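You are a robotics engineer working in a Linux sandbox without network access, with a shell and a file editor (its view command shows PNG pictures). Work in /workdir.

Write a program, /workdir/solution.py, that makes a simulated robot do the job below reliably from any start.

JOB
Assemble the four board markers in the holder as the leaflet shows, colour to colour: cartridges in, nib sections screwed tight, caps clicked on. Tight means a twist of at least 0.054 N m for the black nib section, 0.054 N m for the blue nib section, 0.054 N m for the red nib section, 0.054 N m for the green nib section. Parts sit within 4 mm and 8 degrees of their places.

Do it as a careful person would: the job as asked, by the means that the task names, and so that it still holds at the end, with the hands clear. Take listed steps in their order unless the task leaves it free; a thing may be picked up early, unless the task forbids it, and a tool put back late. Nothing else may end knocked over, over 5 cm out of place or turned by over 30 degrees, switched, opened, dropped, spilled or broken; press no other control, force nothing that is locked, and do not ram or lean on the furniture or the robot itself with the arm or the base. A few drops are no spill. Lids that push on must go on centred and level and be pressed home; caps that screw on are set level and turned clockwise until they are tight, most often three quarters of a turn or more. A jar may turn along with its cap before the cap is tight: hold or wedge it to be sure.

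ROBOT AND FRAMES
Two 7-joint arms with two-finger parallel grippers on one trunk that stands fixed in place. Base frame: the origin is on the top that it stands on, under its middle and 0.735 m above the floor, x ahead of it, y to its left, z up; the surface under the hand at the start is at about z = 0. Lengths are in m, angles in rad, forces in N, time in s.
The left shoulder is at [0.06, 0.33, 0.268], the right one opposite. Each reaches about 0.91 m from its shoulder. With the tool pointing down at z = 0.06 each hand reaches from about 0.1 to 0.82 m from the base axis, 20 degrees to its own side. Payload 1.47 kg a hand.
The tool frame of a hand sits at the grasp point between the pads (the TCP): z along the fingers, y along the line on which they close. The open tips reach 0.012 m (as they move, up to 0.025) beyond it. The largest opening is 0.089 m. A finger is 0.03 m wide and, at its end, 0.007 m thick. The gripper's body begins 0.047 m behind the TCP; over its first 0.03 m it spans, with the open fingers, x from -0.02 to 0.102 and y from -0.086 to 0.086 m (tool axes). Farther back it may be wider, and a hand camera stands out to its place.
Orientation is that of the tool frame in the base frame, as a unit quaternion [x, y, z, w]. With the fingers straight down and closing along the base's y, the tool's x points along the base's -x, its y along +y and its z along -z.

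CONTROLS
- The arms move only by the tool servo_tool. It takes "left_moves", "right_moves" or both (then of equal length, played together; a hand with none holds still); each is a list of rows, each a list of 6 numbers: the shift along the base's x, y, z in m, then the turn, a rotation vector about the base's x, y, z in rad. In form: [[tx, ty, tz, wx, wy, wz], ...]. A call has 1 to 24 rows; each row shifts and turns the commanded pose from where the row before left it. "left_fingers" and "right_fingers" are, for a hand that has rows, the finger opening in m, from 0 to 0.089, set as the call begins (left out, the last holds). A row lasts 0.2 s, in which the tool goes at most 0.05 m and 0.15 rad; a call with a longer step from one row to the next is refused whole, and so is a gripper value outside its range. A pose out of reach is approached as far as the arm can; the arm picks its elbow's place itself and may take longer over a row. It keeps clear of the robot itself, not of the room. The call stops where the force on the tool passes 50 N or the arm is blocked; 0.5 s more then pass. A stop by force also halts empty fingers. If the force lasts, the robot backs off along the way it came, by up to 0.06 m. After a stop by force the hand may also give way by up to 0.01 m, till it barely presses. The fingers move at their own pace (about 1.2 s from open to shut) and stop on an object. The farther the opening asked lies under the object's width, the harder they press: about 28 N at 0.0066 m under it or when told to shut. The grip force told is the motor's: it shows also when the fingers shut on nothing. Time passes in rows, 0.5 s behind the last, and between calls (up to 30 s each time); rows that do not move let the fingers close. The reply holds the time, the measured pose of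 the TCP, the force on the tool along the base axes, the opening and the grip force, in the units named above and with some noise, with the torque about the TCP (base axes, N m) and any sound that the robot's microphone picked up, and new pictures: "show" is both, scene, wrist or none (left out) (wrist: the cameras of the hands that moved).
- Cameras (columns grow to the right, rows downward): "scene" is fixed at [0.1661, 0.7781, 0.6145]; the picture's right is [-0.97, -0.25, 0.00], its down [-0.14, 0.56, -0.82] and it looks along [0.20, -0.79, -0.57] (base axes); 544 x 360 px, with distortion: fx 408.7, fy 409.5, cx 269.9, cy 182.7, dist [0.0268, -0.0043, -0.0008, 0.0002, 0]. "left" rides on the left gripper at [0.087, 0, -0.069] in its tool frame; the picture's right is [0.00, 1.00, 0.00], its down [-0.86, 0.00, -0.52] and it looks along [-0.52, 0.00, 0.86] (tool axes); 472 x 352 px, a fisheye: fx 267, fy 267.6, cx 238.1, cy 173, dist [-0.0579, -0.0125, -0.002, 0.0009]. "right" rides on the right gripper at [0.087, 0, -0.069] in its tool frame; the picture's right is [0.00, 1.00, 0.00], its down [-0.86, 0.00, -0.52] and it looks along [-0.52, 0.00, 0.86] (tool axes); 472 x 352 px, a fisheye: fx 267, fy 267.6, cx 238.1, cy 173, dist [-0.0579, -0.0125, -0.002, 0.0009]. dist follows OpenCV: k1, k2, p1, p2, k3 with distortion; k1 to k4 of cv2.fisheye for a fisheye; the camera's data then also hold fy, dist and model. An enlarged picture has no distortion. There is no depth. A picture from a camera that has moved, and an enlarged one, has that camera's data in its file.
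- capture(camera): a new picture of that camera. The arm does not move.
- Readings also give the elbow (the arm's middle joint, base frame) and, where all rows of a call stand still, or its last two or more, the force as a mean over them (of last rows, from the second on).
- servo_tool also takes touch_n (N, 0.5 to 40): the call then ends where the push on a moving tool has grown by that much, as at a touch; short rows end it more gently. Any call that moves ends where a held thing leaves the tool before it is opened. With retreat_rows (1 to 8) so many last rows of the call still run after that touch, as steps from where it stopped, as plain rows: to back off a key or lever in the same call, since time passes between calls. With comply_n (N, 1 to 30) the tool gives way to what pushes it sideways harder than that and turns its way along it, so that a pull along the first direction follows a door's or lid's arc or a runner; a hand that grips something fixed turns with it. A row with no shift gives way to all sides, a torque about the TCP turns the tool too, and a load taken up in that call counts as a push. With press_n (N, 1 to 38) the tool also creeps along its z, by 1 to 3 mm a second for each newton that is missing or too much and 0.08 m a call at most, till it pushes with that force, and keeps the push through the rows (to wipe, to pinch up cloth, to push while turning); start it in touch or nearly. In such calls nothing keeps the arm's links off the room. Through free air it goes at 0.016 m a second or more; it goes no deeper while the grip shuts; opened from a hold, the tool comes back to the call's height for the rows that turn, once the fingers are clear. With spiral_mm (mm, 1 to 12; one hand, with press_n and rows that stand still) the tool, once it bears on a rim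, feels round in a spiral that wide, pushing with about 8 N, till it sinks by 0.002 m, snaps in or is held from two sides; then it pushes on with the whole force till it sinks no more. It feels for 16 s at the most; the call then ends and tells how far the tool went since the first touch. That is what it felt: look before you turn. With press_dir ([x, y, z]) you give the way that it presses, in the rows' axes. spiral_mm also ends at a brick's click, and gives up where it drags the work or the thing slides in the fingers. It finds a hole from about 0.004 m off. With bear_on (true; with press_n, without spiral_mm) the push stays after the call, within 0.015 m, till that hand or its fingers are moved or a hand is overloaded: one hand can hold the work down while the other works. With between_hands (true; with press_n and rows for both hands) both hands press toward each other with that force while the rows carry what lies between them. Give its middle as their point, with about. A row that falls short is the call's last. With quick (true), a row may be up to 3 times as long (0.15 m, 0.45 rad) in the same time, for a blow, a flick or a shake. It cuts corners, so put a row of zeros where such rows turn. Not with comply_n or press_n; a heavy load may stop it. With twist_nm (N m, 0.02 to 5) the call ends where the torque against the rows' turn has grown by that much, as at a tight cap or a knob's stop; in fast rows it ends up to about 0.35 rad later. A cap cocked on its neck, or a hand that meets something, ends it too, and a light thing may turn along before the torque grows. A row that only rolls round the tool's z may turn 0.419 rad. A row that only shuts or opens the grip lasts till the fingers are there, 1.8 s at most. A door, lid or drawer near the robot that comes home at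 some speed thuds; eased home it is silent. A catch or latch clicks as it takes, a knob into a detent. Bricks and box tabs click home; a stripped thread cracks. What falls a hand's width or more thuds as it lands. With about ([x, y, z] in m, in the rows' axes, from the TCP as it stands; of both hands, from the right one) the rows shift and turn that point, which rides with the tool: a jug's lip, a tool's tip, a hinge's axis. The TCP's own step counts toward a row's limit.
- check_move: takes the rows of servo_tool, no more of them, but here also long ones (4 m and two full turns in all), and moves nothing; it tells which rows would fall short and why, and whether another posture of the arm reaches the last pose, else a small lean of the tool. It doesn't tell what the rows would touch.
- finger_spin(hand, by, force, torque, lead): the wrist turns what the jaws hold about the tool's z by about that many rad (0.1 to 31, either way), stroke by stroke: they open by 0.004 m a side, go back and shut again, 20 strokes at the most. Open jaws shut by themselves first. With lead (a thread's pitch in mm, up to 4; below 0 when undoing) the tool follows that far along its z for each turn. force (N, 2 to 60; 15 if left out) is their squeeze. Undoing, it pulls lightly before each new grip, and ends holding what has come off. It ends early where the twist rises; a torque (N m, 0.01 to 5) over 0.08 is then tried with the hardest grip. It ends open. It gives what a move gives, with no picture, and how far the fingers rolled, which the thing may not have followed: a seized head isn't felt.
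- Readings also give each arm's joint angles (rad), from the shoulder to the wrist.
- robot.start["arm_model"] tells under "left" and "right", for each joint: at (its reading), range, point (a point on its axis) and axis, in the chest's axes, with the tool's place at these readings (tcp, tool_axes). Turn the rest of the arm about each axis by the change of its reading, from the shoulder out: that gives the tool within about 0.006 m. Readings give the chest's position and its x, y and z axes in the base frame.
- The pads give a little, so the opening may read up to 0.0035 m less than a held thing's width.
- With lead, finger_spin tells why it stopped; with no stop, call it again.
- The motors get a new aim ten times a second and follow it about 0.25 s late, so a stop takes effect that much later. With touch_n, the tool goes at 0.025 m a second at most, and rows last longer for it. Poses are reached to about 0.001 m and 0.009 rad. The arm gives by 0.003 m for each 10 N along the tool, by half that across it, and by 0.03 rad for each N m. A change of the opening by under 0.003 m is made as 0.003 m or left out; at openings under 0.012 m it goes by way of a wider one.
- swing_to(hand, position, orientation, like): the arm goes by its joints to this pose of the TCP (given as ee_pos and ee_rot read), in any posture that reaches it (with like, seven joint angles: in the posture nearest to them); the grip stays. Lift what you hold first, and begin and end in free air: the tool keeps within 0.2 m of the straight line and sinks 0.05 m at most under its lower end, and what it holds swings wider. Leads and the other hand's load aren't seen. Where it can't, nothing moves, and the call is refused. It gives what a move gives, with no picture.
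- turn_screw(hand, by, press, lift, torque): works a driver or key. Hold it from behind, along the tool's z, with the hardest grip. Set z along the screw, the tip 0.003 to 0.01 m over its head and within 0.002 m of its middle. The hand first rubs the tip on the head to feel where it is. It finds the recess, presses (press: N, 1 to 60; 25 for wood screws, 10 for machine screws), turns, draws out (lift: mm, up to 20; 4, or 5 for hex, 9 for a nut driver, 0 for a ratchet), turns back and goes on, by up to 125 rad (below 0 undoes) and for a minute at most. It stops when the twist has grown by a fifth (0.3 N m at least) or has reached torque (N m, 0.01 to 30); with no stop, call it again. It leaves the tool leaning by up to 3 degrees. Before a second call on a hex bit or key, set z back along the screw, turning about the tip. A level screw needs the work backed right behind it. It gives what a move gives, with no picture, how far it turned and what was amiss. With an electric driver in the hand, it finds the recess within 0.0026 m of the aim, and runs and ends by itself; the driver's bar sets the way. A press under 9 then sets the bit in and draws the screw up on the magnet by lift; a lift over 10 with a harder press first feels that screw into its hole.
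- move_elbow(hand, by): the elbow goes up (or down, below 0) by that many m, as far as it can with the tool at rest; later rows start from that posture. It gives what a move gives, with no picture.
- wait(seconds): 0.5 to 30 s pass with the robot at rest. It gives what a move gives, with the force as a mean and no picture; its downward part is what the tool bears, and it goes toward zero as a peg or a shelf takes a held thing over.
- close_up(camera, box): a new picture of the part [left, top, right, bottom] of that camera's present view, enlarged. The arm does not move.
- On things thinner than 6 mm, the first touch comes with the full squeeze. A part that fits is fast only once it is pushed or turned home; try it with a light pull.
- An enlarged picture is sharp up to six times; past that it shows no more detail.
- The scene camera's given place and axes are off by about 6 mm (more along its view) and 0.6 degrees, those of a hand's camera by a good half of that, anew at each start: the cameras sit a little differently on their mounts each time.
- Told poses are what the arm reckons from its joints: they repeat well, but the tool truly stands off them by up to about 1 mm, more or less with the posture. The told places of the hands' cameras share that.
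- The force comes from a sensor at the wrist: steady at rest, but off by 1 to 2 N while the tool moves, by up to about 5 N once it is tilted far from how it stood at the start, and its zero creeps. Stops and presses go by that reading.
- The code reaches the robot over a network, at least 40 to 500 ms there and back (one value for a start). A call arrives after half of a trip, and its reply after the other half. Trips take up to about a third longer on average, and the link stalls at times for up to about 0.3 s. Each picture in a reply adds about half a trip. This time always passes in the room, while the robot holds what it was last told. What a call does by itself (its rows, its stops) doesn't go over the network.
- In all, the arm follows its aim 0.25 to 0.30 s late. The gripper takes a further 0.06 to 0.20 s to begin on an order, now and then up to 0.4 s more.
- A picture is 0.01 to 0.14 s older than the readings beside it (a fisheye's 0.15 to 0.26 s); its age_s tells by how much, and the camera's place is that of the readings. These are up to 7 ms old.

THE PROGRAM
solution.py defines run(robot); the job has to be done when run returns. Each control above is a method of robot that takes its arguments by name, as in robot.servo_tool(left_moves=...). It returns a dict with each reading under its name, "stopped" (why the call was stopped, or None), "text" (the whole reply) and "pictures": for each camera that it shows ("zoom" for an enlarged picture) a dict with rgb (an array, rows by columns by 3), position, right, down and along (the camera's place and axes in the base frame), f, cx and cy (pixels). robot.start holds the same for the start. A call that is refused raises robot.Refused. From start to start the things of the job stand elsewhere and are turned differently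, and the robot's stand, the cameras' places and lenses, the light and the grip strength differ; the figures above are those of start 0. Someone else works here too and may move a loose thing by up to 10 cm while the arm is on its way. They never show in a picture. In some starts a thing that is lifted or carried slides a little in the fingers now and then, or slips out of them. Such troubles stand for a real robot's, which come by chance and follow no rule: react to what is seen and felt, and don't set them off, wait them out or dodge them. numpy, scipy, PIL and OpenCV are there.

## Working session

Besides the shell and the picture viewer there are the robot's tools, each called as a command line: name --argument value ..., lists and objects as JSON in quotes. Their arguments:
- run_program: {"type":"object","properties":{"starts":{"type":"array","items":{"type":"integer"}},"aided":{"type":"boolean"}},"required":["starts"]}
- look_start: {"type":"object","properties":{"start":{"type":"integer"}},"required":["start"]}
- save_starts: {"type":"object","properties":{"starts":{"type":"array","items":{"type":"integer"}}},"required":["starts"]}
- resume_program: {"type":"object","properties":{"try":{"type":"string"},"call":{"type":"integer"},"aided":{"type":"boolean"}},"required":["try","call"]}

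Start 0 reads:
t: 0.0
left_ee_pos: [0.3497, 0.3034, 0.3393]
left_ee_rot: [0.0, 1.0, 0.0, 0.0]
left_ft_force: [0.0, 0.0, 0.0]
left_wrist_torque: [0.0, 0.0, 0.0]
left_grip_width: 0.0888
left_grasp_force: 0.0
left_joint angles: [0.607, -0.695, -0.347, 2.278, -0.22, 1.529, -2.796]
left_elbow: [-0.0532, 0.43, 0.5249]
right_ee_pos: [0.4892, -0.0292, 0.3019]
right_ee_rot: [0.001, 1.0, 0.001, 0.0]
right_ft_force: [0.0, 0.0, 0.0]
right_wrist_torque: [0.0, 0.0, 0.0]
right_grip_width: 0.0888
right_grasp_force: 0.0
right_joint angles: [0.307, 0.162, 0.333, 1.641, -0.052, 1.347, -2.492]
right_elbow: [0.1469, -0.284, 0.5489]
chest position: [0.0001, 0.0001, 0.2679]
chest axes: [[1.0, -0.0002, 0.0], [0.0002, 1.0, 0.0], [0.0, 0.0, 1.0]]
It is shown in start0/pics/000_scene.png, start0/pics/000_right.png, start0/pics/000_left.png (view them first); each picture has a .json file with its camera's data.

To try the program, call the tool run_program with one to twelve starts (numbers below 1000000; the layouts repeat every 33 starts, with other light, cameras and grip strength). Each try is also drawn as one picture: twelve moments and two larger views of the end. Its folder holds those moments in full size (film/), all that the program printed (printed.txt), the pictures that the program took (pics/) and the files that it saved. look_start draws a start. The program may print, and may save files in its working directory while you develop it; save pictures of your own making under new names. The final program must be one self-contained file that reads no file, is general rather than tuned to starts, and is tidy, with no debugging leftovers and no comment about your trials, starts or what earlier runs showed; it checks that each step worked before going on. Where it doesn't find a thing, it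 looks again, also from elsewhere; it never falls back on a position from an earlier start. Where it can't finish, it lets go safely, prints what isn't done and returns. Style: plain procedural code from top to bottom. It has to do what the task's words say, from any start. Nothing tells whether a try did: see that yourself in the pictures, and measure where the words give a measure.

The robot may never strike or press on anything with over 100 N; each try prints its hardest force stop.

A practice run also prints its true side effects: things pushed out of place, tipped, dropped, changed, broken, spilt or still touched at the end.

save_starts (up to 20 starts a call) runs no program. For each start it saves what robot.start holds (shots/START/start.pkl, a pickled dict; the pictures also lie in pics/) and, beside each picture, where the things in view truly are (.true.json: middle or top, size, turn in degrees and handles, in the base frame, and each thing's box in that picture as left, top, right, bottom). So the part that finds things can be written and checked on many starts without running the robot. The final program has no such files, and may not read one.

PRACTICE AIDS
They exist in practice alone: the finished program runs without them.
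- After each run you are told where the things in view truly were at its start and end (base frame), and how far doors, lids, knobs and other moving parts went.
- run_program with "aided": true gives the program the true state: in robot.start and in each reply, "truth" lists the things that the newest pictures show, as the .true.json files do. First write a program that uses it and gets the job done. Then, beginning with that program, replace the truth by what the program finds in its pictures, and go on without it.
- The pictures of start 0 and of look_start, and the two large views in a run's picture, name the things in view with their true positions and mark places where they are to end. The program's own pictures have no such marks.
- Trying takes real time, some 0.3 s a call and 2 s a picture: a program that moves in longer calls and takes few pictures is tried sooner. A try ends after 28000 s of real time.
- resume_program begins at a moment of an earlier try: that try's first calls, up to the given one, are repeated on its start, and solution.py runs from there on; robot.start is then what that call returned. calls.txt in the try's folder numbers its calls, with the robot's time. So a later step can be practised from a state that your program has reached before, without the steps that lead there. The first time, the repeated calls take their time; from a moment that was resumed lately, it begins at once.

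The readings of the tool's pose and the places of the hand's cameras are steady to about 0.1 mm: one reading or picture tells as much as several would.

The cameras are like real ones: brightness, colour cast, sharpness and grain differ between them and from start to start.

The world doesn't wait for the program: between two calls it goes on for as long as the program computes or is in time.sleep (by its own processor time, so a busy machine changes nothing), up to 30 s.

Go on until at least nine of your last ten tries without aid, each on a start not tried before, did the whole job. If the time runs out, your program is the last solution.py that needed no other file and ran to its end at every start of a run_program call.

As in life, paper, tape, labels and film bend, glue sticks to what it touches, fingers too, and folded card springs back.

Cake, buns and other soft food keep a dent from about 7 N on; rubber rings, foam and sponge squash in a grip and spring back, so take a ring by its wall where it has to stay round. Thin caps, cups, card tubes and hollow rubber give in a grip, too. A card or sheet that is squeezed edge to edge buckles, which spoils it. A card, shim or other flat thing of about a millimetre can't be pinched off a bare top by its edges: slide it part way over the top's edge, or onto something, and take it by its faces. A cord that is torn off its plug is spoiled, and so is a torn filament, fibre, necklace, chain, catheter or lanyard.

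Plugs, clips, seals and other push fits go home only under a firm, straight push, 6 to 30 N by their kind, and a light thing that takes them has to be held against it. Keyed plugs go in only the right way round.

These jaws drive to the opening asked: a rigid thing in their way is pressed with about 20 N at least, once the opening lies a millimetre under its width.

```bash
cd /workdir; ls -laR . | head -50; cat start0/pics/*.json; nproc; free -g; python3 -c "import cv2, scipy, numpy; print(cv2.__version__, scipy.__version__, numpy.__version__)"
```

```text
.:
total 16
drwxr-xr-x  4 agent agent 4096 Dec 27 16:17 .
drwxr-xr-x 22 root  root  4096 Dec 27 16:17 ..
drwxr-xr-x  2 agent agent 4096 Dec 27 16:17 pics
drwxr-xr-x  3 agent agent 4096 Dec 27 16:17 start0

./pics:
total 8
drwxr-xr-x 2 agent agent 4096 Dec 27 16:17 .
drwxr-xr-x 4 agent agent 4096 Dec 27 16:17 ..

./start0:
total 12
drwxr-xr-x 3 agent agent 4096 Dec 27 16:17 .
drwxr-xr-x 4 agent agent 4096 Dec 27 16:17 ..
drwxr-xr-x 2 agent agent 4096 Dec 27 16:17 pics

./start0/pics:
total 812
drwxr-xr-x 2 agent agent   4096 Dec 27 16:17 .
drwxr-xr-x 3 agent agent   4096 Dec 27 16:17 ..
-rw-r--r-- 1 agent agent    272 Jan  1  1970 000_left.json
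-rw-r--r-- 1 agent agent 251195 Jan  1  1970 000_left.png
-rw-r--r-- 1 agent agent    271 Jan  1  1970 000_right.json
-rw-r--r-- 1 agent agent 272220 Jan  1  1970 000_right.png
-rw-r--r-- 1 agent agent    277 Jan  1  1970 000_scene.json
-rw-r--r-- 1 agent agent 279965 Jan  1  1970 000_scene.png
{"position": [0.2634, 0.3041, 0.4098], "right": [-0.0001, 1.0, 0.0009], "down": [0.8555, -0.0004, 0.5179], "along": [0.518, 0.0008, -0.8555], "f": 267.0, "cx": 238.1, "cy": 173.0, "fy": 267.6, "dist": [-0.0579, -0.0125, -0.002, 0.0009], "model": "fisheye", "age_s": 0.234}{"position": [0.402, -0.0295, 0.3711], "right": [0.0006, 1.0, 0.0023], "down": [0.8556, -0.0017, 0.5176], "along": [0.5176, 0.0016, -0.8556], "f": 267.0, "cx": 238.1, "cy": 173.0, "fy": 267.6, "dist": [-0.0579, -0.0125, -0.002, 0.0009], "model": "fisheye", "age_s": 0.17}{"position": [0.1661, 0.7781, 0.6145], "right": [-0.969, -0.2471, 0.0], "down": [-0.1417, 0.5557, -0.8192], "along": [0.2024, -0.7938, -0.5735], "f": 408.7, "cx": 269.9, "cy": 182.7, "fy": 409.5, "dist": [0.0268, -0.0043, -0.0008, 0.0002, 0], "model": "radial", "age_s": 0.097}2
               total        used        free      shared  buff/cache   available
Mem:               3           0           3           0           0           3
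Swap:              0           0           0
4.12.0 1.16.1 2.3.5
```

View /workdir/start0/pics/000_scene.png

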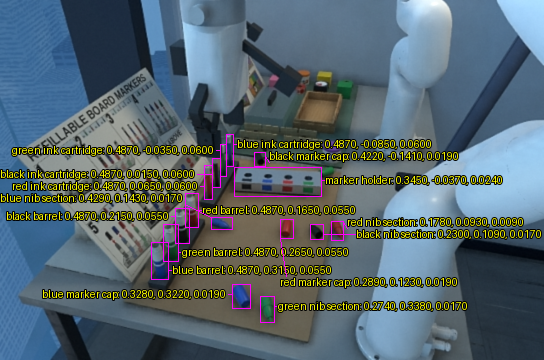

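View /workdir/start0/pics/000_right.png

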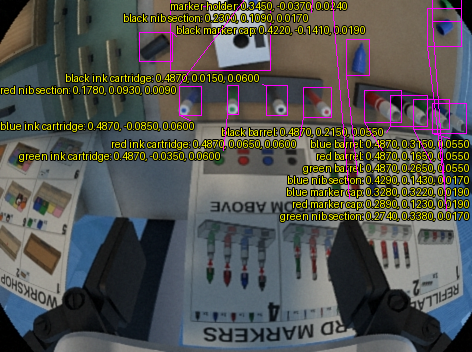

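View /workdir/start0/pics/000_left.png

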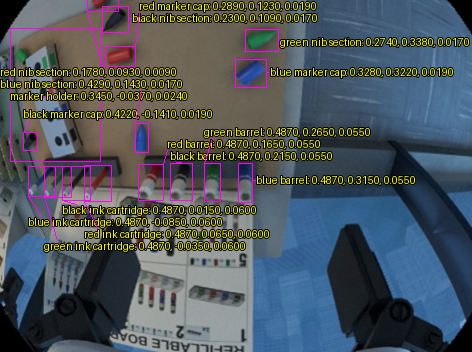

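save_starts --starts '[0,1,2,3,4,5,6,7,8,9,10,11,12,13,14,15,16,17,18,19]'

```text
shots/0: start.pkl, pics/000_scene.true.json, pics/000_right.true.json, pics/000_left.true.json
shots/1: start.pkl, pics/000_scene.true.json, pics/000_right.true.json, pics/000_left.true.json
shots/2: start.pkl, pics/000_scene.true.json, pics/000_right.true.json, pics/000_left.true.json
shots/3: start.pkl, pics/000_scene.true.json, pics/000_right.true.json, pics/000_left.true.json
shots/4: start.pkl, pics/000_scene.true.json, pics/000_right.true.json, pics/000_left.true.json
shots/5: start.pkl, pics/000_scene.true.json, pics/000_right.true.json, pics/000_left.true.json
shots/6: start.pkl, pics/000_scene.true.json, pics/000_right.true.json, pics/000_left.true.json
shots/7: start.pkl, pics/000_scene.true.json, pics/000_right.true.json, pics/000_left.true.json
shots/8: start.pkl, pics/000_scene.true.json, pics/000_right.true.json, pics/000_left.true.json
shots/9: start.pkl, pics/000_scene.true.json, pics/000_right.true.json, pics/000_left.true.json
shots/10: start.pkl, pics/000_scene.true.json, pics/000_right.true.json, pics/000_left.true.json
shots/11: start.pkl, pics/000_scene.true.json, pics/000_right.true.json, pics/000_left.true.json
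shots/12: start.pkl, pics/000_scene.true.json, pics/000_right.true.json, pics/000_left.true.json
shots/13: start.pkl, pics/000_scene.true.json, pics/000_right.true.json, pics/000_left.true.json
shots/14: start.pkl, pics/000_scene.true.json, pics/000_right.true.json, pics/000_left.true.json
shots/15: start.pkl, pics/000_scene.true.json, pics/000_right.true.json, pics/000_left.true.json
shots/16: start.pkl, pics/000_scene.true.json, pics/000_right.true.json, pics/000_left.true.json
shots/17: start.pkl, pics/000_scene.true.json, pics/000_right.true.json, pics/000_left.true.json
shots/18: start.pkl, pics/000_scene.true.json, pics/000_right.true.json, pics/000_left.true.json
shots/19: start.pkl, pics/000_scene.true.json, pics/000_right.true.json, pics/000_left.true.json
```

look_start --start 1

```text
t: 0.0
left_ee_pos: [0.3691, 0.5394, 0.3634]
left_ee_rot: [0.0, 1.0, 0.0, 0.0]
left_ft_force: [0.0, 0.0, 0.0]
left_wrist_torque: [0.0, 0.0, 0.0]
left_grip_width: 0.0888
left_grasp_force: 0.2
left_joint angles: [-0.93, -0.363, 0.267, 2.0, 0.094, 1.494, 2.454]
left_elbow: [0.037, 0.276, 0.5599]
right_ee_pos: [0.4618, 0.0286, 0.3505]
right_ee_rot: [-0.001, 1.0, 0.0, 0.0]
right_ft_force: [0.0, 0.0, 0.0]
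right_wrist_torque: [0.0, 0.0, 0.0]
right_grip_width: 0.0888
right_grasp_force: 0.1
right_joint angles: [0.592, 0.223, 0.162, 1.415, -0.037, 1.506, -2.389]
right_elbow: [0.151, -0.2579, 0.542]
chest position: [0.0001, -0.0, 0.2681]
chest axes: [[1.0, 0.0, 0.0], [0.0, 1.0, 0.0], [0.0, 0.0, 1.0]]
pictures: runs/002_start1/pics/000_scene.png, runs/002_start1/pics/000_right.png, runs/002_start1/pics/000_left.png
```

```bash
cd /workdir; cat shots/0/pics/000_scene.true.json; echo; ls shots/0/pics; python3 -c "
import pickle
d=pickle.load(open('shots/0/start.pkl','rb'))
for k,v in d.items():
    if k=='pictures':
        for c,p in v.items(): print(c,{a:(b if a!='rgb' else b.shape) for a,b in p.items()})
    else: print(k,':',v)
"
```

```text
{"time_s": 0.0, "things": [{"name": "marker holder", "centre": [0.345, -0.037, 0.024], "size": [0.21, 0.064, 0.032], "yaw": -171.0, "tilt": 0, "foot_top_z": [0.008, 0.04], "box": [234, 167, 321, 196]}, {"name": "black barrel", "centre": [0.487, 0.215, 0.055], "size": [0.02, 0.02, 0.093], "yaw": -90.0, "tilt": 0, "foot_top_z": [0.008, 0.101], "box": [175, 208, 189, 243]}, {"name": "black ink cartridge", "centre": [0.487, 0.015, 0.06], "size": [0.012, 0.012, 0.103], "yaw": -90.0, "tilt": 0, "foot_top_z": [0.008, 0.111], "box": [212, 158, 220, 187]}, {"name": "blue barrel", "centre": [0.487, 0.315, 0.055], "size": [0.02, 0.02, 0.093], "yaw": -90.0, "tilt": 0, "foot_top_z": [0.008, 0.101], "box": [151, 242, 168, 279]}, {"name": "blue ink cartridge", "centre": [0.487, -0.085, 0.06], "size": [0.012, 0.012, 0.103], "yaw": -90.0, "tilt": 0, "foot_top_z": [0.008, 0.111], "box": [226, 134, 233, 166]}, {"name": "red barrel", "centre": [0.487, 0.165, 0.055], "size": [0.02, 0.02, 0.093], "yaw": -90.0, "tilt": 0, "foot_top_z": [0.008, 0.101], "box":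 [185, 193, 198, 227]}, {"name": "red ink cartridge", "centre": [0.487, 0.065, 0.06], "size": [0.012, 0.012, 0.103], "yaw": -90.0, "tilt": 0, "foot_top_z": [0.008, 0.111], "box": [204, 165, 212, 199]}, {"name": "green barrel", "centre": [0.487, 0.265, 0.055], "size": [0.02, 0.02, 0.093], "yaw": -90.0, "tilt": 0, "foot_top_z": [0.008, 0.101], "box": [163, 224, 178, 261]}, {"name": "green ink cartridge", "centre": [0.487, -0.035, 0.06], "size": [0.012, 0.012, 0.103], "yaw": -90.0, "tilt": 0, "foot_top_z": [0.008, 0.111], "box": [220, 144, 226, 176]}, {"name": "black nib section", "centre": [0.23, 0.109, 0.017], "size": [0.02, 0.02, 0.046], "yaw": -118.0, "tilt": 98, "foot_top_z": [0.001, 0.032], "box": [310, 224, 323, 239]}, {"name": "black marker cap", "centre": [0.422, -0.141, 0.019], "size": [0.022, 0.022, 0.038], "yaw": -150.0, "tilt": 90, "foot_top_z": [0.005, 0.032], "box": [254, 152, 265, 166]}, {"name": "blue nib section", "centre": [0.429, 0.143, 0.017], "size": [0.02, 0.02, 0.046], "yaw": -126.0, "tilt": 98, "foot_top_z": [0.001, 0.032], "box": [211, 217, 232, 229]}, {"name": "blue marker cap", "centre": [0.328, 0.322, 0.019], "size": [0.022, 0.022, 0.038], "yaw": -140.0, "tilt": 90, "foot_top_z": [0.005, 0.032], "box": [232, 284, 250, 308]}, {"name": "red nib section", "centre": [0.178, 0.093, 0.009], "size": [0.02, 0.02, 0.046], "yaw": 35.0, "tilt": 98, "foot_top_z": [-0.008, 0.026], "box": [331, 221, 343, 240]}, {"name": "red marker cap", "centre": [0.289, 0.123, 0.019], "size": [0.022, 0.022, 0.038], "yaw": -175.0, "tilt": 90, "foot_top_z": [0.005, 0.032], "box": [280, 219, 293, 238]}, {"name": "green nib section", "centre": [0.274, 0.338, 0.017], "size": [0.02, 0.02, 0.046], "yaw": 179.0, "tilt": 98, "foot_top_z": [0.001, 0.032], "box": [260, 296, 274, 322]}]}
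000_left.json
000_left.png
000_left.true.json
000_right.json
000_right.png
000_right.true.json
000_scene.json
000_scene.png
000_scene.true.json
stopped : None
text : t: 0.0
left_ee_pos: [0.3497, 0.3034, 0.3393]
left_ee_rot: [0.0, 1.0, 0.0, 0.0]
left_ft_force: [0.0, 0.0, 0.0]
left_wrist_torque: [0.0, 0.0, 0.0]
left_grip_width: 0.0888
left_grasp_force: 0.0
left_joint angles: [0.607, -0.695, -0.347, 2.278, -0.22, 1.529, -2.796]
left_elbow: [-0.0532, 0.43, 0.5249]
right_ee_pos: [0.4892, -0.0292, 0.3019]
right_ee_rot: [0.001, 1.0, 0.001, 0.0]
right_ft_force: [0.0, 0.0, 0.0]
right_wrist_torque: [0.0, 0.0, 0.0]
right_grip_width: 0.0888
right_grasp_force: 0.0
right_joint angles: [0.307, 0.162, 0.333, 1.641, -0.052, 1.347, -2.492]
right_elbow: [0.1469, -0.284, 0.5489]
chest position: [0.0001, 0.0001, 0.2679]
chest axes: [[1.0, -0.0002, 0.0], [0.0002, 1.0, 0.0], [0.0, 0.0, 1.0]]
t : 0.0
left_ee_pos : [0.3497, 0.3034, 0.3393]
left_ee_rot : [0.0, 1.0, 0.0, 0.0]
left_ft_force : [0.0, 0.0, 0.0]
left_wrist_torque : [0.0, 0.0, 0.0]
left_grip_width : 0.0888
left_grasp_force : 0.0
left_joint angles : [0.607, -0.695, -0.347, 2.278, -0.22, 1.529, -2.796]
left_elbow : [-0.0532, 0.43, 0.5249]
right_ee_pos : [0.4892, -0.0292, 0.3019]
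right_ee_rot : [0.001, 1.0, 0.001, 0.0]
right_ft_force : [0.0, 0.0, 0.0]
right_wrist_torque : [0.0, 0.0, 0.0]
right_grip_width : 0.0888
right_grasp_force : 0.0
right_joint angles : [0.307, 0.162, 0.333, 1.641, -0.052, 1.347, -2.492]
right_elbow : [0.1469, -0.284, 0.5489]
chest position : [0.0001, 0.0001, 0.2679]
chest axes : [[1.0, -0.0002, 0.0], [0.0002, 1.0, 0.0], [0.0, 0.0, 1.0]]
scene {'position': array([0.1661, 0.7781, 0.6145]), 'right': array([-0.969 , -0.2471,  0.    ]), 'down': array([-0.1417,  0.5557, -0.8192]), 'along': array([ 0.2024, -0.7938, -0.5735]), 'f': 408.7, 'cx': 269.9, 'cy': 182.7, 'fy': 409.5, 'dist': array([ 0.0268, -0.0043, -0.0008,  0.0002,  0.    ]), 'model': 'radial', 'age_s': 0.097, 'rgb': (360, 544, 3)}
right {'position': array([ 0.402 , -0.0295,  0.3711]), 'right': array([6.0e-04, 1.0e+00, 2.3e-03]), 'down': array([ 0.8556, -0.0017,  0.5176]), 'along': array([ 0.5176,  0.0016, -0.8556]), 'f': 267.0, 'cx': 238.1, 'cy': 173.0, 'fy': 267.6, 'dist': array([-0.0579, -0.0125, -0.002 ,  0.0009]), 'model': 'fisheye', 'age_s': 0.17, 'rgb': (352, 472, 3)}
left {'position': array([0.2634, 0.3041, 0.4098]), 'right': array([-1.e-04,  1.e+00,  9.e-04]), 'down': array([ 8.555e-01, -4.000e-04,  5.179e-01]), 'along': array([ 5.180e-01,  8.000e-04, -8.555e-01]), 'f': 267.0, 'cx': 238.1, 'cy': 173.0, 'fy': 267.6, 'dist': array([-0.0579, -0.0125, -0.002 ,  0.0009]), 'model': 'fisheye', 'age_s': 0.234, 'rgb': (352, 472, 3)}
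arm_model : {'left': {'at': [0.60685, -0.69429, -0.34715, 2.27765, -0.21956, 1.52908, -2.79689], 'range': [[-3.05433, 3.05433], [-2.02458, 2.05949], [-3.05433, 3.05433], [-0.05236, 3.15905], [-3.05433, 3.05433], [-1.65806, 3.10669], [-3.05433, 3.05433]], 'point': [[0.06, 0.33, 0.0], [0.06, 0.33, 0.0], [-0.094, 0.4369, 0.2252], [-0.0526, 0.4299, 0.2568], [0.2781, 0.3291, 0.3181], [0.2781, 0.3291, 0.3181], [0.3496, 0.3034, 0.2211]], 'axis': [[0.0, 0.0, -1.0], [0.5703, 0.8214, 0.0], [0.5256, -0.3649, -0.7685], [0.3214, 0.9216, -0.2177], [-0.9403, 0.3378, 0.0417], [0.3381, 0.9411, -0.0001], [0.0001, 0.0001, 1.0]], 'slides': [False, False, False, False, False, False, False], 'tcp': [0.3496, 0.3033, 0.0713], 'tool_axes': [[-1.0, 0.0002, 0.0001], [0.0002, 1.0, -0.0001], [-0.0001, -0.0001, -1.0]]}, 'right': {'at': [0.3077, 0.16249, 0.33388, 1.64043, -0.05271, 1.34739, -2.49163], 'range': [[-3.05433, 3.05433], [-2.02458, 2.05949], [-3.05433, 3.05433], [-0.05236, 3.15905], [-3.05433, 3.05433], [-1.65806, 3.10669], [-3.05433, 3.05433]], 'point': [[0.06, -0.33, 0.0], [0.06, -0.33, 0.0], [0.1052, -0.3156, 0.2892], [0.1466, -0.2844, 0.2812], [0.4288, -0.0754, 0.2809], [0.4288, -0.0754, 0.2809], [0.4892, -0.0293, 0.1839]], 'axis': [[0.0, 0.0, 1.0], [-0.3029, 0.953, 0.0], [0.1541, 0.049, 0.9868], [-0.5944, 0.8024, 0.053], [0.7766, 0.5899, -0.2211], [-0.6046, 0.7965, 0.0016], [-0.0006, 0.0015, -1.0]], 'slides': [False, False, False, False, False, False, False], 'tcp': [0.4891, -0.0291, 0.0341], 'tool_axes': [[-1.0, 0.0007, 0.0006], [0.0007, 1.0, 0.0015], [-0.0006, 0.0015, -1.0]]}}
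```

```bash
cd /workdir; mkdir -p tmp; python3 -c "
import cv2,numpy as np
ims=[cv2.imread(f'shots/{i}/pics/000_scene.png') for i in range(12)]
cv2.imwrite('tmp/m.png',np.vstack([np.hstack(ims[i*3:i*3+3]) for i in range(4)]))
"
```

```text
(no output)
```

View /workdir/tmp/m.png

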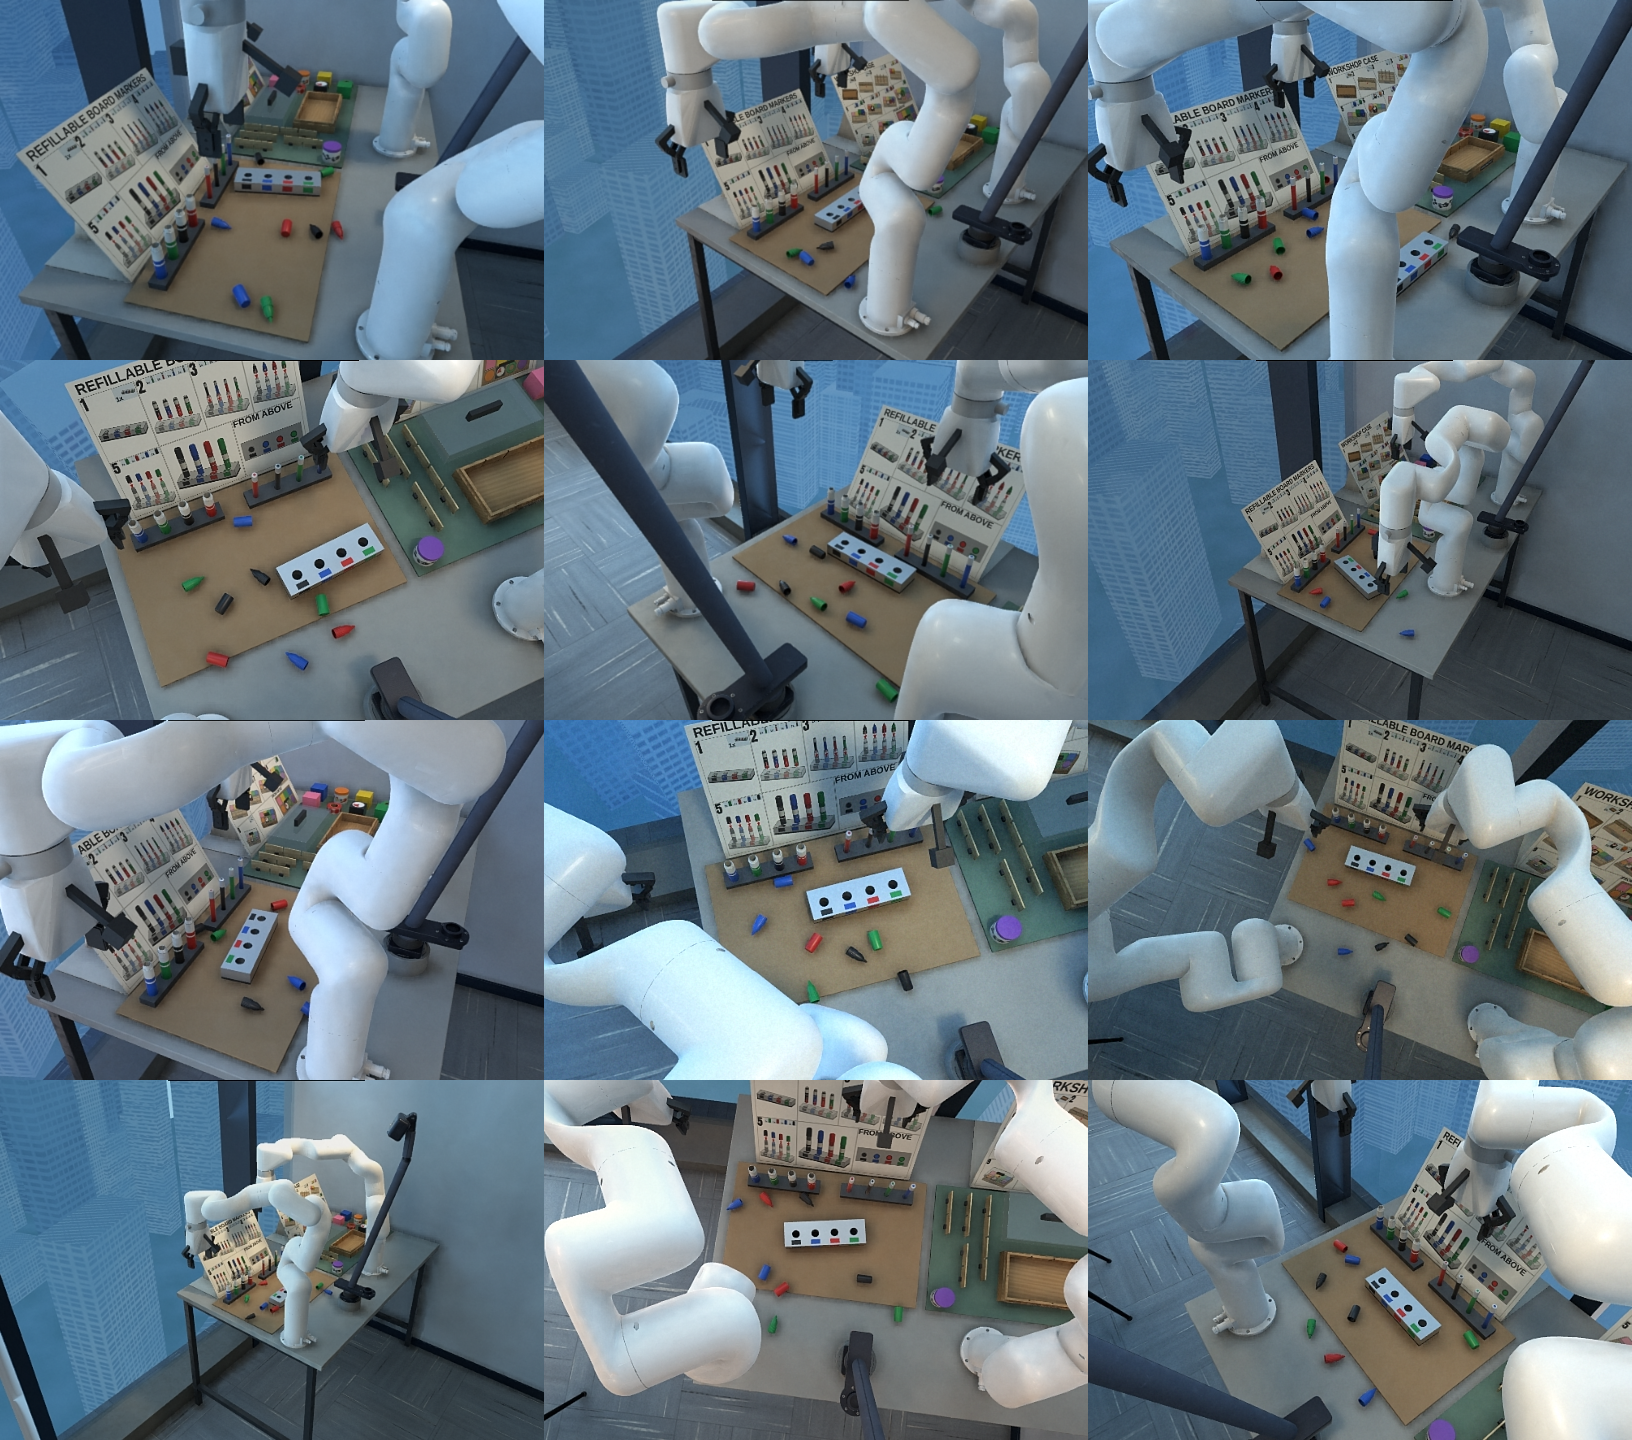

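save_starts --starts '[20,21,22,23,24,25,26,27,28,29,30,31,32]'

```text
shots/20: start.pkl, pics/000_scene.true.json, pics/000_right.true.json, pics/000_left.true.json
shots/21: start.pkl, pics/000_scene.true.json, pics/000_right.true.json, pics/000_left.true.json
shots/22: start.pkl, pics/000_scene.true.json, pics/000_right.true.json, pics/000_left.true.json
shots/23: start.pkl, pics/000_scene.true.json, pics/000_right.true.json, pics/000_left.true.json
shots/24: start.pkl, pics/000_scene.true.json, pics/000_right.true.json, pics/000_left.true.json
shots/25: start.pkl, pics/000_scene.true.json, pics/000_right.true.json, pics/000_left.true.json
shots/26: start.pkl, pics/000_scene.true.json, pics/000_right.true.json, pics/000_left.true.json
shots/27: start.pkl, pics/000_scene.true.json, pics/000_right.true.json, pics/000_left.true.json
shots/28: start.pkl, pics/000_scene.true.json, pics/000_right.true.json, pics/000_left.true.json
shots/29: start.pkl, pics/000_scene.true.json, pics/000_right.true.json, pics/000_left.true.json
shots/30: start.pkl, pics/000_scene.true.json, pics/000_right.true.json, pics/000_left.true.json
shots/31: start.pkl, pics/000_scene.true.json, pics/000_right.true.json, pics/000_left.true.json
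shots/32: start.pkl, pics/000_scene.true.json, pics/000_right.true.json, pics/000_left.true.json
```

```bash
cd /workdir; cat > tmp/lay.py <<'E'
import json,glob,pickle,numpy as np
for s in range(33):
    th={}
    for f in glob.glob(f'shots/{s}/pics/*.true.json'):
        for t in json.load(open(f))['things']: th[t['name']]=t
    d=pickle.load(open(f'shots/{s}/start.pkl','rb'))
    print('start',s,d['left_ee_pos'],d['right_ee_pos'],len(th))
    for n in sorted(th, key=lambda n:n.split()[-1]+n):
        t=th[n]
        if 'barrel' in n or 'cartr' in n:
            if 'black' not in n: continue
        print('   ',n,t['centre'],t['yaw'],t['tilt'], {k:v for k,v in t.items() if k not in('name','centre','size','yaw','tilt','foot_top_z','box')} or '')
E
python3 tmp/lay.py | head -150
```

```text
start 0 [0.3497, 0.3034, 0.3393] [0.4892, -0.0292, 0.3019] 16
    black barrel [0.487, 0.215, 0.055] -90.0 0 
    black marker cap [0.422, -0.141, 0.019] -150.0 90 
    blue marker cap [0.328, 0.322, 0.019] -140.0 90 
    red marker cap [0.289, 0.123, 0.019] -175.0 90 
    black ink cartridge [0.487, 0.015, 0.06] -90.0 0 
    marker holder [0.345, -0.037, 0.024] -171.0 0 
    black nib section [0.23, 0.109, 0.017] -118.0 98 
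    blue nib section [0.429, 0.143, 0.017] -126.0 98 
    green nib section [0.274, 0.338, 0.017] 179.0 98 
    red nib section [0.178, 0.093, 0.009] 35.0 98 
start 1 [0.3691, 0.5394, 0.3634] [0.4618, 0.0286, 0.3505] 16
    black barrel [0.487, 0.215, 0.055] -90.0 0 
    black marker cap [0.309, 0.013, 0.019] -73.0 90 
    blue marker cap [0.307, 0.316, 0.019] -105.0 90 
    red marker cap [0.318, -0.068, 0.019] -72.0 90 
    black ink cartridge [0.487, 0.015, 0.06] -90.0 0 
    marker holder [0.367, 0.075, 0.024] -90.0 0 
    black nib section [0.306, 0.247, 0.017] 110.0 98 
    blue nib section [0.181, 0.3, 0.009] -170.0 99 
    green nib section [0.349, 0.313, 0.017] -40.0 98 
    red nib section [0.133, 0.166, 0.009] -84.0 98 
start 2 [0.4175, 0.4305, 0.2662] [0.5514, -0.0167, 0.2721] 16
    black barrel [0.487, 0.215, 0.055] -90.0 0 
    black marker cap [0.452, -0.082, 0.019] 167.0 90 
    blue marker cap [0.449, 0.051, 0.019] -85.0 90 
    red marker cap [0.552, -0.111, 0.015] 59.0 106 
    black ink cartridge [0.487, 0.015, 0.06] -90.0 0 
    marker holder [0.157, 0.059, 0.016] -91.0 0 
    black nib section [0.148, -0.112, 0.009] 9.0 98 
    blue nib section [0.388, 0.091, 0.017] -157.0 98 
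    green nib section [0.391, 0.308, 0.017] 72.0 98 
    red nib section [0.354, 0.25, 0.017] 40.0 98 
start 3 [0.3469, 0.3585, 0.3413] [0.3868, -0.0616, 0.2678] 16
    black barrel [0.487, 0.215, 0.055] -90.0 0 
    black marker cap [0.295, 0.212, 0.019] -144.0 90 
    blue marker cap [0.444, 0.112, 0.019] 162.0 90 
    red marker cap [0.202, 0.26, 0.019] 142.0 90 
    black ink cartridge [0.487, 0.015, 0.06] -90.0 0 
    marker holder [0.293, -0.015, 0.024] -86.0 0 
    black nib section [0.323, 0.127, 0.017] 89.0 98 
    blue nib section [0.145, 0.125, 0.009] -50.0 99 
    green nib section [0.36, 0.25, 0.017] -18.0 98 
    red nib section [0.159, 0.016, 0.009] -99.0 99 
start 4 [0.3668, 0.3517, 0.3446] [0.4622, -0.0256, 0.263] 16
    black barrel [0.487, 0.215, 0.055] -90.0 0 
    black marker cap [0.348, 0.226, 0.019] 2.0 90 
    blue marker cap [0.252, 0.019, 0.019] 10.0 90 
    red marker cap [0.157, 0.265, 0.011] 37.0 90 
    black ink cartridge [0.487, 0.015, 0.06] -90.0 0 
    marker holder [0.408, 0.113, 0.024] -86.0 0 
    black nib section [0.213, 0.2, 0.017] 132.0 98 
    blue nib section [0.334, 0.318, 0.017] 30.0 98 
    green nib section [0.231, 0.113, 0.017] 24.0 98 
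    red nib section [0.317, 0.099, 0.017] -64.0 98 
start 5 [0.0675, 0.7301, 0.3251] [0.3852, 0.0695, 0.3204] 16
    black barrel [0.487, 0.515, 0.055] -90.0 0 
    black marker cap [0.345, 0.325, 0.019] -142.0 90 
    blue marker cap [0.36, 0.636, 0.019] -176.0 90 
    red marker cap [0.421, 0.211, 0.019] 94.0 90 
    black ink cartridge [0.487, 0.315, 0.06] -90.0 0 
    marker holder [0.332, 0.475, 0.024] -23.0 0 
    black nib section [0.293, 0.296, 0.017] -84.0 98 
    blue nib section [0.072, 0.61, 0.009] 100.0 99 
    green nib section [0.165, 0.465, 0.009] -141.0 98 
    red nib section [0.419, 0.609, 0.017] 101.0 98 
start 6 [0.3651, 0.527, 0.312] [0.39, 0.0337, 0.296] 16
    black barrel [0.437, 0.215, 0.055] -90.0 0 
    black marker cap [0.461, 0.106, 0.019] -26.0 90 
    blue marker cap [0.134, 0.23, 0.015] -148.0 109 
    red marker cap [0.32, -0.061, 0.019] -41.0 90 
    black ink cartridge [0.437, 0.015, 0.06] -90.0 0 
    marker holder [0.319, 0.106, 0.024] 97.0 0 
    black nib section [0.243, 0.261, 0.017] 120.0 98 
    blue nib section [0.191, 0.168, 0.017] -88.0 98 
    green nib section [0.404, 0.095, 0.017] -42.0 98 
    red nib section [0.093, 0.121, 0.009] -49.0 98 
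start 7 [0.3667, 0.525, 0.3193] [0.3867, 0.0603, 0.312] 16
    black barrel [0.487, 0.265, 0.055] -90.0 0 
    black marker cap [0.185, 0.074, 0.015] 150.0 110 
    blue marker cap [0.453, 0.265, 0.019] -2.0 90 
    red marker cap [0.306, 0.236, 0.019] -138.0 90 
    black ink cartridge [0.487, 0.065, 0.06] -90.0 0 
    marker holder [0.381, 0.119, 0.024] -90.0 0 
    black nib section [0.258, 0.154, 0.017] 161.0 98 
    blue nib section [0.372, 0.339, 0.017] 72.0 98 
    green nib section [0.212, 0.263, 0.017] -59.0 98 
    red nib section [0.072, 0.179, 0.009] 131.0 98 
start 8 [0.3328, 0.3217, 0.3609] [0.4626, 0.0157, 0.2658] 16
    black barrel [0.487, 0.215, 0.055] -90.0 0 
    black marker cap [0.212, -0.032, 0.019] -21.0 90 
    blue marker cap [0.381, 0.368, 0.019] -32.0 90 
    red marker cap [0.251, 0.188, 0.019] 25.0 90 
    black ink cartridge [0.487, 0.015, 0.06] -90.0 0 
    marker holder [0.392, 0.135, 0.024] -88.0 0 
    black nib section [0.166, 0.042, 0.009] -121.0 98 
    blue nib section [0.109, 0.142, 0.009] -145.0 98 
    green nib section [0.303, 0.102, 0.017] -163.0 98 
    red nib section [0.297, 0.249, 0.017] -129.0 98 
start 9 [0.4308, 0.4744, 0.3053] [0.4632, 0.0126, 0.3631] 16
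    black barrel [0.437, 0.215, 0.055] -90.0 0 
    black marker cap [0.299, -0.121, 0.019] -108.0 90 
    blue marker cap [0.281, 0.257, 0.019] -179.0 90 
    red marker cap [0.231, 0.246, 0.019] 171.0 90 
    black ink cartridge [0.437, 0.015, 0.06] -90.0 0 
    marker holder [0.252, 0.11, 0.024] 88.0 0 
    black nib section [0.284, 0.354, 0.017] 125.0 98 
    blue nib section [0.126, -0.019, 0.01] -92.0 90 
    green nib section [0.375, 0.267, 0.017] 57.0 98 
    red nib section [0.4, 0.12, 0.017] -13.0 98 
start 10 [0.4389, 0.4666, 0.2892] [0.516, 0.0283, 0.2718] 16
    black barrel [0.437, 0.215, 0.055] -90.0 0 
    black marker cap [0.206, -0.002, 0.019] -179.0 90 
    blue marker cap [0.192, 0.259, 0.019] -106.0 90 
    red marker cap [0.154, 0.208, 0.019] -134.0 90 
    black ink cartridge [0.437, 0.015, 0.06] -90.0 0 
    marker holder [0.311, 0.115, 0.024] -80.0 0 
    black nib section [0.398, 0.171, 0.017] -83.0 98 
    blue nib section [0.36, 0.366, 0.017] 64.0 98 
    green nib section [0.063, 0.218, 0.009] 61.0 98 
    red nib section [0.384, 0.278, 0.017] 165.0 98 
start 11 [0.4208, 0.4831, 0.32] [0.4558, 0.0801, 0.3019] 16
    black barrel [0.487, 0.265, 0.055] -90.0 0 
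    black marker cap [0.262, 0.174, 0.019] 123.0 90 
    blue marker cap [0.356, 0.313, 0.019] -142.0 90 
    red marker cap [0.357, 0.374, 0.019] -169.0 90 
    black ink cartridge [0.487, 0.065, 0.06] -90.0 0 
    marker holder [0.367, 0.125, 0.024] -90.0 0 
    black nib section [0.245, 0.302, 0.017] 150.0 98 
    blue nib section [0.174, -0.004, 0.009] -51.0 98 
    green nib section [0.155, 0.202, 0.009] 150.0 98 
    red nib section [0.163, 0.109, 0.009] 52.0 99 
start 12 [0.3699, 0.5406, 0.3176] [0.3867, 0.0633, 0.3319] 16
    black barrel [0.487, 0.265, 0.055] -90.0 0 
    black marker cap [0.207, 0.262, 0.019] 17.0 90 
    blue marker cap [0.252, 0.315, 0.019] -29.0 90 
    red marker cap [0.169, -0.011, 0.011] -100.0 90 
    black ink cartridge [0.487, 0.065, 0.06] -90.0 0 
    marker holder [0.382, 0.071, 0.024] 75.0 0 
    black nib section [0.177, 0.336, 0.009] -171.0 98 
    blue nib section [0.214, 0.143, 0.017] -88.0 98 
    green nib section [0.303, 0.202, 0.017] -72.0 98 
    red nib section [0.154, 0.242, 0.009] 40.0 98 
start 13 [0.3897, 0.4008, 0.358] [0.4621, -0.0246, 0.3531] 16
    black barrel [0.487, 0.215, 0.055] -90.0 0 
    black marker cap [0.45, -0.156, 0.011] -90.0 90 
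    blue marker cap [0.304, 0.368, 0.019] -44.0 90 
    red marker cap [0.19, 0.27, 0.016] -152.0 116 
    black ink cartridge [0.487, 0.015, 0.06] -90.0 0 
    marker holder [0.308, -0.117, 0.024] 176.0 0 Traceback (most recent call last):
  File "/workdir/tmp/lay.py", line 12, in <module>
    print('   ',n,t['centre'],t['yaw'],t['tilt'], {k:v for k,v in t.items() if k not in('name','centre','size','yaw','tilt','foot_top_z','box')} or '')
    ~~~~~^^^^^^^^^^^^^^^^^^^^^^^^^^^^^^^^^^^^^^^^^^^^^^^^^^^^^^^^^^^^^^^^^^^^^^^^^^^^^^^^^^^^^^^^^^^^^^^^^^^^^^^^^^^^^^^^^^^^^^^^^^^^^^^^^^^^^^^^^^^^^^
BrokenPipeError: [Errno 32] Broken pipe
```

```bash
cd /workdir; cat > tmp/lay2.py <<'E'
import json,glob,pickle,numpy as np
import matplotlib
E
python3 -c "import matplotlib; print(matplotlib.__version__)"; python3 -c "import mujoco" ; pip list 2>/dev/null | head -50
cat > tmp/lay2.py <<'E'
import json,glob,pickle,numpy as np,cv2
tiles=[]
col={'black':(40,40,40),'blue':(255,80,0),'red':(0,0,255),'green':(0,170,0)}
for s in range(33):
    th={}
    for f in glob.glob(f'shots/{s}/pics/*.true.json'):
        for t in json.load(open(f))['things']: th[t['name']]=t
    d=pickle.load(open(f'shots/{s}/start.pkl','rb'))
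    S=400
    im=np.full((260,400,3),255,np.uint8)
    P=lambda x,y:(int((0.75-y)*S),int((0.62-x)*S))
    for y in (0.33,-0.33): cv2.circle(im,P(0.06,y),int(.063*S),(150,150,150),1)
    cv2.circle(im,P(0,0),int(.04*S),(150,150,150),1)
    for n,t in th.items():
        x,y,z=t['centre']; a=np.radians(t['yaw'])
        if 'holder' in n:
            u=np.array([np.cos(a),np.sin(a)]);v=np.array([-u[1],u[0]])
            pts=[P(*(np.array([x,y])+i*.105*u+j*.032*v)) for i,j in((1,1),(1,-1),(-1,-1),(-1,1))]
            cv2.polylines(im,[np.array(pts)],True,(0,0,0),1)
            cv2.circle(im,P(*(np.array([x,y])+.09*u)),2,col['green'],-1)
        else:
            c=col[n.split()[0]]
            if 'nib' in n: cv2.drawMarker(im,P(x,y),c,cv2.MARKER_TRIANGLE_UP,9,2)
            elif 'cap' in n: cv2.drawMarker(im,P(x,y),c,cv2.MARKER_SQUARE,9,2)
            else: cv2.circle(im,P(x,y),4 if 'barrel' in n else 2,c,-1)
            if t['tilt'] not in (0,90,98,99): cv2.circle(im,P(x,y),12,(255,0,255),1)
    cv2.putText(im,str(s)+' n=%d'%len(th),(5,20),0,.6,(0,0,0),2)
    cv2.rectangle(im,(0,0),(399,259),(0,0,0),1)
    tiles.append(im)
    print(s,len(th),[ (n,t['centre'],t['yaw'],t['tilt']) for n,t in th.items() if t['tilt'] not in (0,90,98,99)], th['marker holder']['centre'],th['marker holder']['yaw'],th['marker holder']['tilt'], [th[c+' barrel']['centre'][:2] for c in col], th['black barrel']['yaw'],[th[c+' ink cartridge']['centre'][1] for c in col])
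tiles+= [np.full_like(tiles[0],255)]*3
cv2.imwrite('tmp/lay.png',np.vstack([np.hstack(tiles[i*4:i*4+4]) for i in range(9)]))
E
python3 tmp/lay2.py
```

```text
0 16 [] [0.345, -0.037, 0.024] -171.0 0 [[0.487, 0.215], [0.487, 0.315], [0.487, 0.165], [0.487, 0.265]] -90.0 [0.015, -0.085, 0.065, -0.035]
1 16 [] [0.367, 0.075, 0.024] -90.0 0 [[0.487, 0.215], [0.487, 0.315], [0.487, 0.165], [0.487, 0.265]] -90.0 [0.015, -0.085, 0.065, -0.035]
2 16 [('red marker cap', [0.552, -0.111, 0.015], 59.0, 106)] [0.157, 0.059, 0.016] -91.0 0 [[0.487, 0.215], [0.487, 0.315], [0.487, 0.165], [0.487, 0.265]] -90.0 [0.015, -0.085, 0.065, -0.035]
3 16 [] [0.293, -0.015, 0.024] -86.0 0 [[0.487, 0.215], [0.487, 0.315], [0.487, 0.165], [0.487, 0.265]] -90.0 [0.015, -0.085, 0.065, -0.035]
4 16 [] [0.408, 0.113, 0.024] -86.0 0 [[0.487, 0.215], [0.487, 0.315], [0.487, 0.165], [0.487, 0.265]] -90.0 [0.015, -0.085, 0.065, -0.035]
5 16 [] [0.332, 0.475, 0.024] -23.0 0 [[0.487, 0.515], [0.487, 0.615], [0.487, 0.465], [0.487, 0.565]] -90.0 [0.315, 0.215, 0.365, 0.265]
6 16 [('blue marker cap', [0.134, 0.23, 0.015], -148.0, 109)] [0.319, 0.106, 0.024] 97.0 0 [[0.437, 0.215], [0.437, 0.315], [0.437, 0.165], [0.437, 0.265]] -90.0 [0.015, -0.085, 0.065, -0.035]
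7 16 [('black marker cap', [0.185, 0.074, 0.015], 150.0, 110)] [0.381, 0.119, 0.024] -90.0 0 [[0.487, 0.265], [0.487, 0.365], [0.487, 0.215], [0.487, 0.315]] -90.0 [0.065, -0.035, 0.115, 0.015]
8 16 [] [0.392, 0.135, 0.024] -88.0 0 [[0.487, 0.215], [0.487, 0.315], [0.487, 0.165], [0.487, 0.265]] -90.0 [0.015, -0.085, 0.065, -0.035]
9 16 [] [0.252, 0.11, 0.024] 88.0 0 [[0.437, 0.215], [0.437, 0.315], [0.437, 0.165], [0.437, 0.265]] -90.0 [0.015, -0.085, 0.065, -0.035]
10 16 [] [0.311, 0.115, 0.024] -80.0 0 [[0.437, 0.215], [0.437, 0.315], [0.437, 0.165], [0.437, 0.265]] -90.0 [0.015, -0.085, 0.065, -0.035]
11 16 [] [0.367, 0.125, 0.024] -90.0 0 [[0.487, 0.265], [0.487, 0.365], [0.487, 0.215], [0.487, 0.315]] -90.0 [0.065, -0.035, 0.115, 0.015]
12 16 [] [0.382, 0.071, 0.024] 75.0 0 [[0.487, 0.265], [0.487, 0.365], [0.487, 0.215], [0.487, 0.315]] -90.0 [0.065, -0.035, 0.115, 0.015]
13 16 [('red marker cap', [0.19, 0.27, 0.016], -152.0, 116)] [0.308, -0.117, 0.024] 176.0 0 [[0.487, 0.215], [0.487, 0.315], [0.487, 0.165], [0.487, 0.265]] -90.0 [0.015, -0.085, 0.065, -0.035]
14 16 [] [0.216, -0.085, 0.024] 15.0 0 [[0.487, 0.215], [0.487, 0.315], [0.487, 0.165], [0.487, 0.265]] -90.0 [0.015, -0.085, 0.065, -0.035]
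15 16 [('green nib section', [0.165, 0.29, 0.01], 123.0, 111)] [0.35, 0.083, 0.024] -92.0 0 [[0.474, 0.22], [0.477, 0.319], [0.473, 0.17], [0.476, 0.269]] -92.0 [0.02, -0.08, 0.07, -0.03]
16 16 [] [0.41, 0.157, 0.024] -95.0 0 [[0.487, 0.215], [0.487, 0.315], [0.487, 0.165], [0.487, 0.265]] -90.0 [0.015, -0.085, 0.065, -0.035]
17 16 [] [0.367, 0.075, 0.024] -90.0 0 [[0.487, 0.215], [0.487, 0.315], [0.487, 0.165], [0.487, 0.265]] -90.0 [0.015, -0.085, 0.065, -0.035]
18 16 [] [0.374, 0.233, 0.024] 53.0 0 [[0.487, 0.215], [0.487, 0.315], [0.487, 0.165], [0.487, 0.265]] -90.0 [0.015, -0.085, 0.065, -0.035]
19 16 [] [0.346, 0.395, 0.024] -95.0 0 [[0.487, 0.515], [0.487, 0.615], [0.487, 0.465], [0.487, 0.565]] -90.0 [0.315, 0.215, 0.365, 0.265]
20 16 [] [0.367, 0.075, 0.024] -90.0 0 [[0.487, 0.215], [0.487, 0.315], [0.487, 0.165], [0.487, 0.265]] -90.0 [0.015, -0.085, 0.065, -0.035]
21 16 [] [0.342, 0.077, 0.024] -89.0 0 [[0.46, 0.218], [0.459, 0.318], [0.461, 0.168], [0.46, 0.268]] -89.0 [0.018, -0.082, 0.068, -0.032]
22 16 [] [0.367, 0.075, 0.024] -90.0 0 [[0.487, 0.215], [0.487, 0.315], [0.487, 0.165], [0.487, 0.265]] -90.0 [0.015, -0.085, 0.065, -0.035]
23 16 [] [0.334, 0.134, 0.024] -58.0 0 [[0.456, 0.218], [0.457, 0.318], [0.456, 0.168], [0.457, 0.268]] -90.0 [0.018, -0.082, 0.068, -0.032]
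24 16 [] [0.343, 0.037, 0.024] -156.0 0 [[0.487, 0.215], [0.487, 0.315], [0.487, 0.165], [0.487, 0.265]] -90.0 [0.015, -0.085, 0.065, -0.035]
25 16 [] [0.396, 0.301, 0.024] 103.0 0 [[0.487, 0.515], [0.487, 0.615], [0.487, 0.465], [0.487, 0.565]] -90.0 [0.315, 0.215, 0.365, 0.265]
26 16 [('green nib section', [0.188, 0.182, 0.013], 154.0, 123)] [0.353, -0.037, 0.024] -95.0 0 [[0.487, 0.215], [0.487, 0.315], [0.487, 0.165], [0.487, 0.265]] -90.0 [0.015, -0.085, 0.065, -0.035]
27 16 [] [0.348, 0.247, 0.024] -76.0 0 [[0.487, 0.265], [0.487, 0.365], [0.487, 0.215], [0.487, 0.315]] -90.0 [0.065, -0.035, 0.115, 0.015]
28 16 [] [0.334, 0.256, 0.024] -94.0 0 [[0.487, 0.215], [0.487, 0.315], [0.487, 0.165], [0.487, 0.265]] -90.0 [0.015, -0.085, 0.065, -0.035]
29 16 [] [0.367, 0.03, 0.024] -73.0 0 [[0.487, 0.215], [0.487, 0.315], [0.487, 0.165], [0.487, 0.265]] -90.0 [0.015, -0.085, 0.065, -0.035]
30 16 [] [0.263, 0.399, 0.024] 72.0 0 [[0.487, 0.515], [0.487, 0.615], [0.487, 0.465], [0.487, 0.565]] -90.0 [0.315, 0.215, 0.365, 0.265]
31 16 [] [0.261, -0.024, 0.024] -13.0 0 [[0.467, 0.215], [0.466, 0.315], [0.467, 0.165], [0.466, 0.265]] -89.0 [0.015, -0.084, 0.065, -0.034]
32 16 [] [0.324, 0.102, 0.024] 82.0 0 [[0.447, 0.224], [0.445, 0.324], [0.448, 0.174], [0.446, 0.274]] -89.0 [0.024, -0.076, 0.074, -0.026]Traceback (most recent call last):
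  File "<string>", line 1, in <module>
    import matplotlib; print(matplotlib.__version__)
    ^^^^^^^^^^^^^^^^^
ModuleNotFoundError: No module named 'matplotlib'
```

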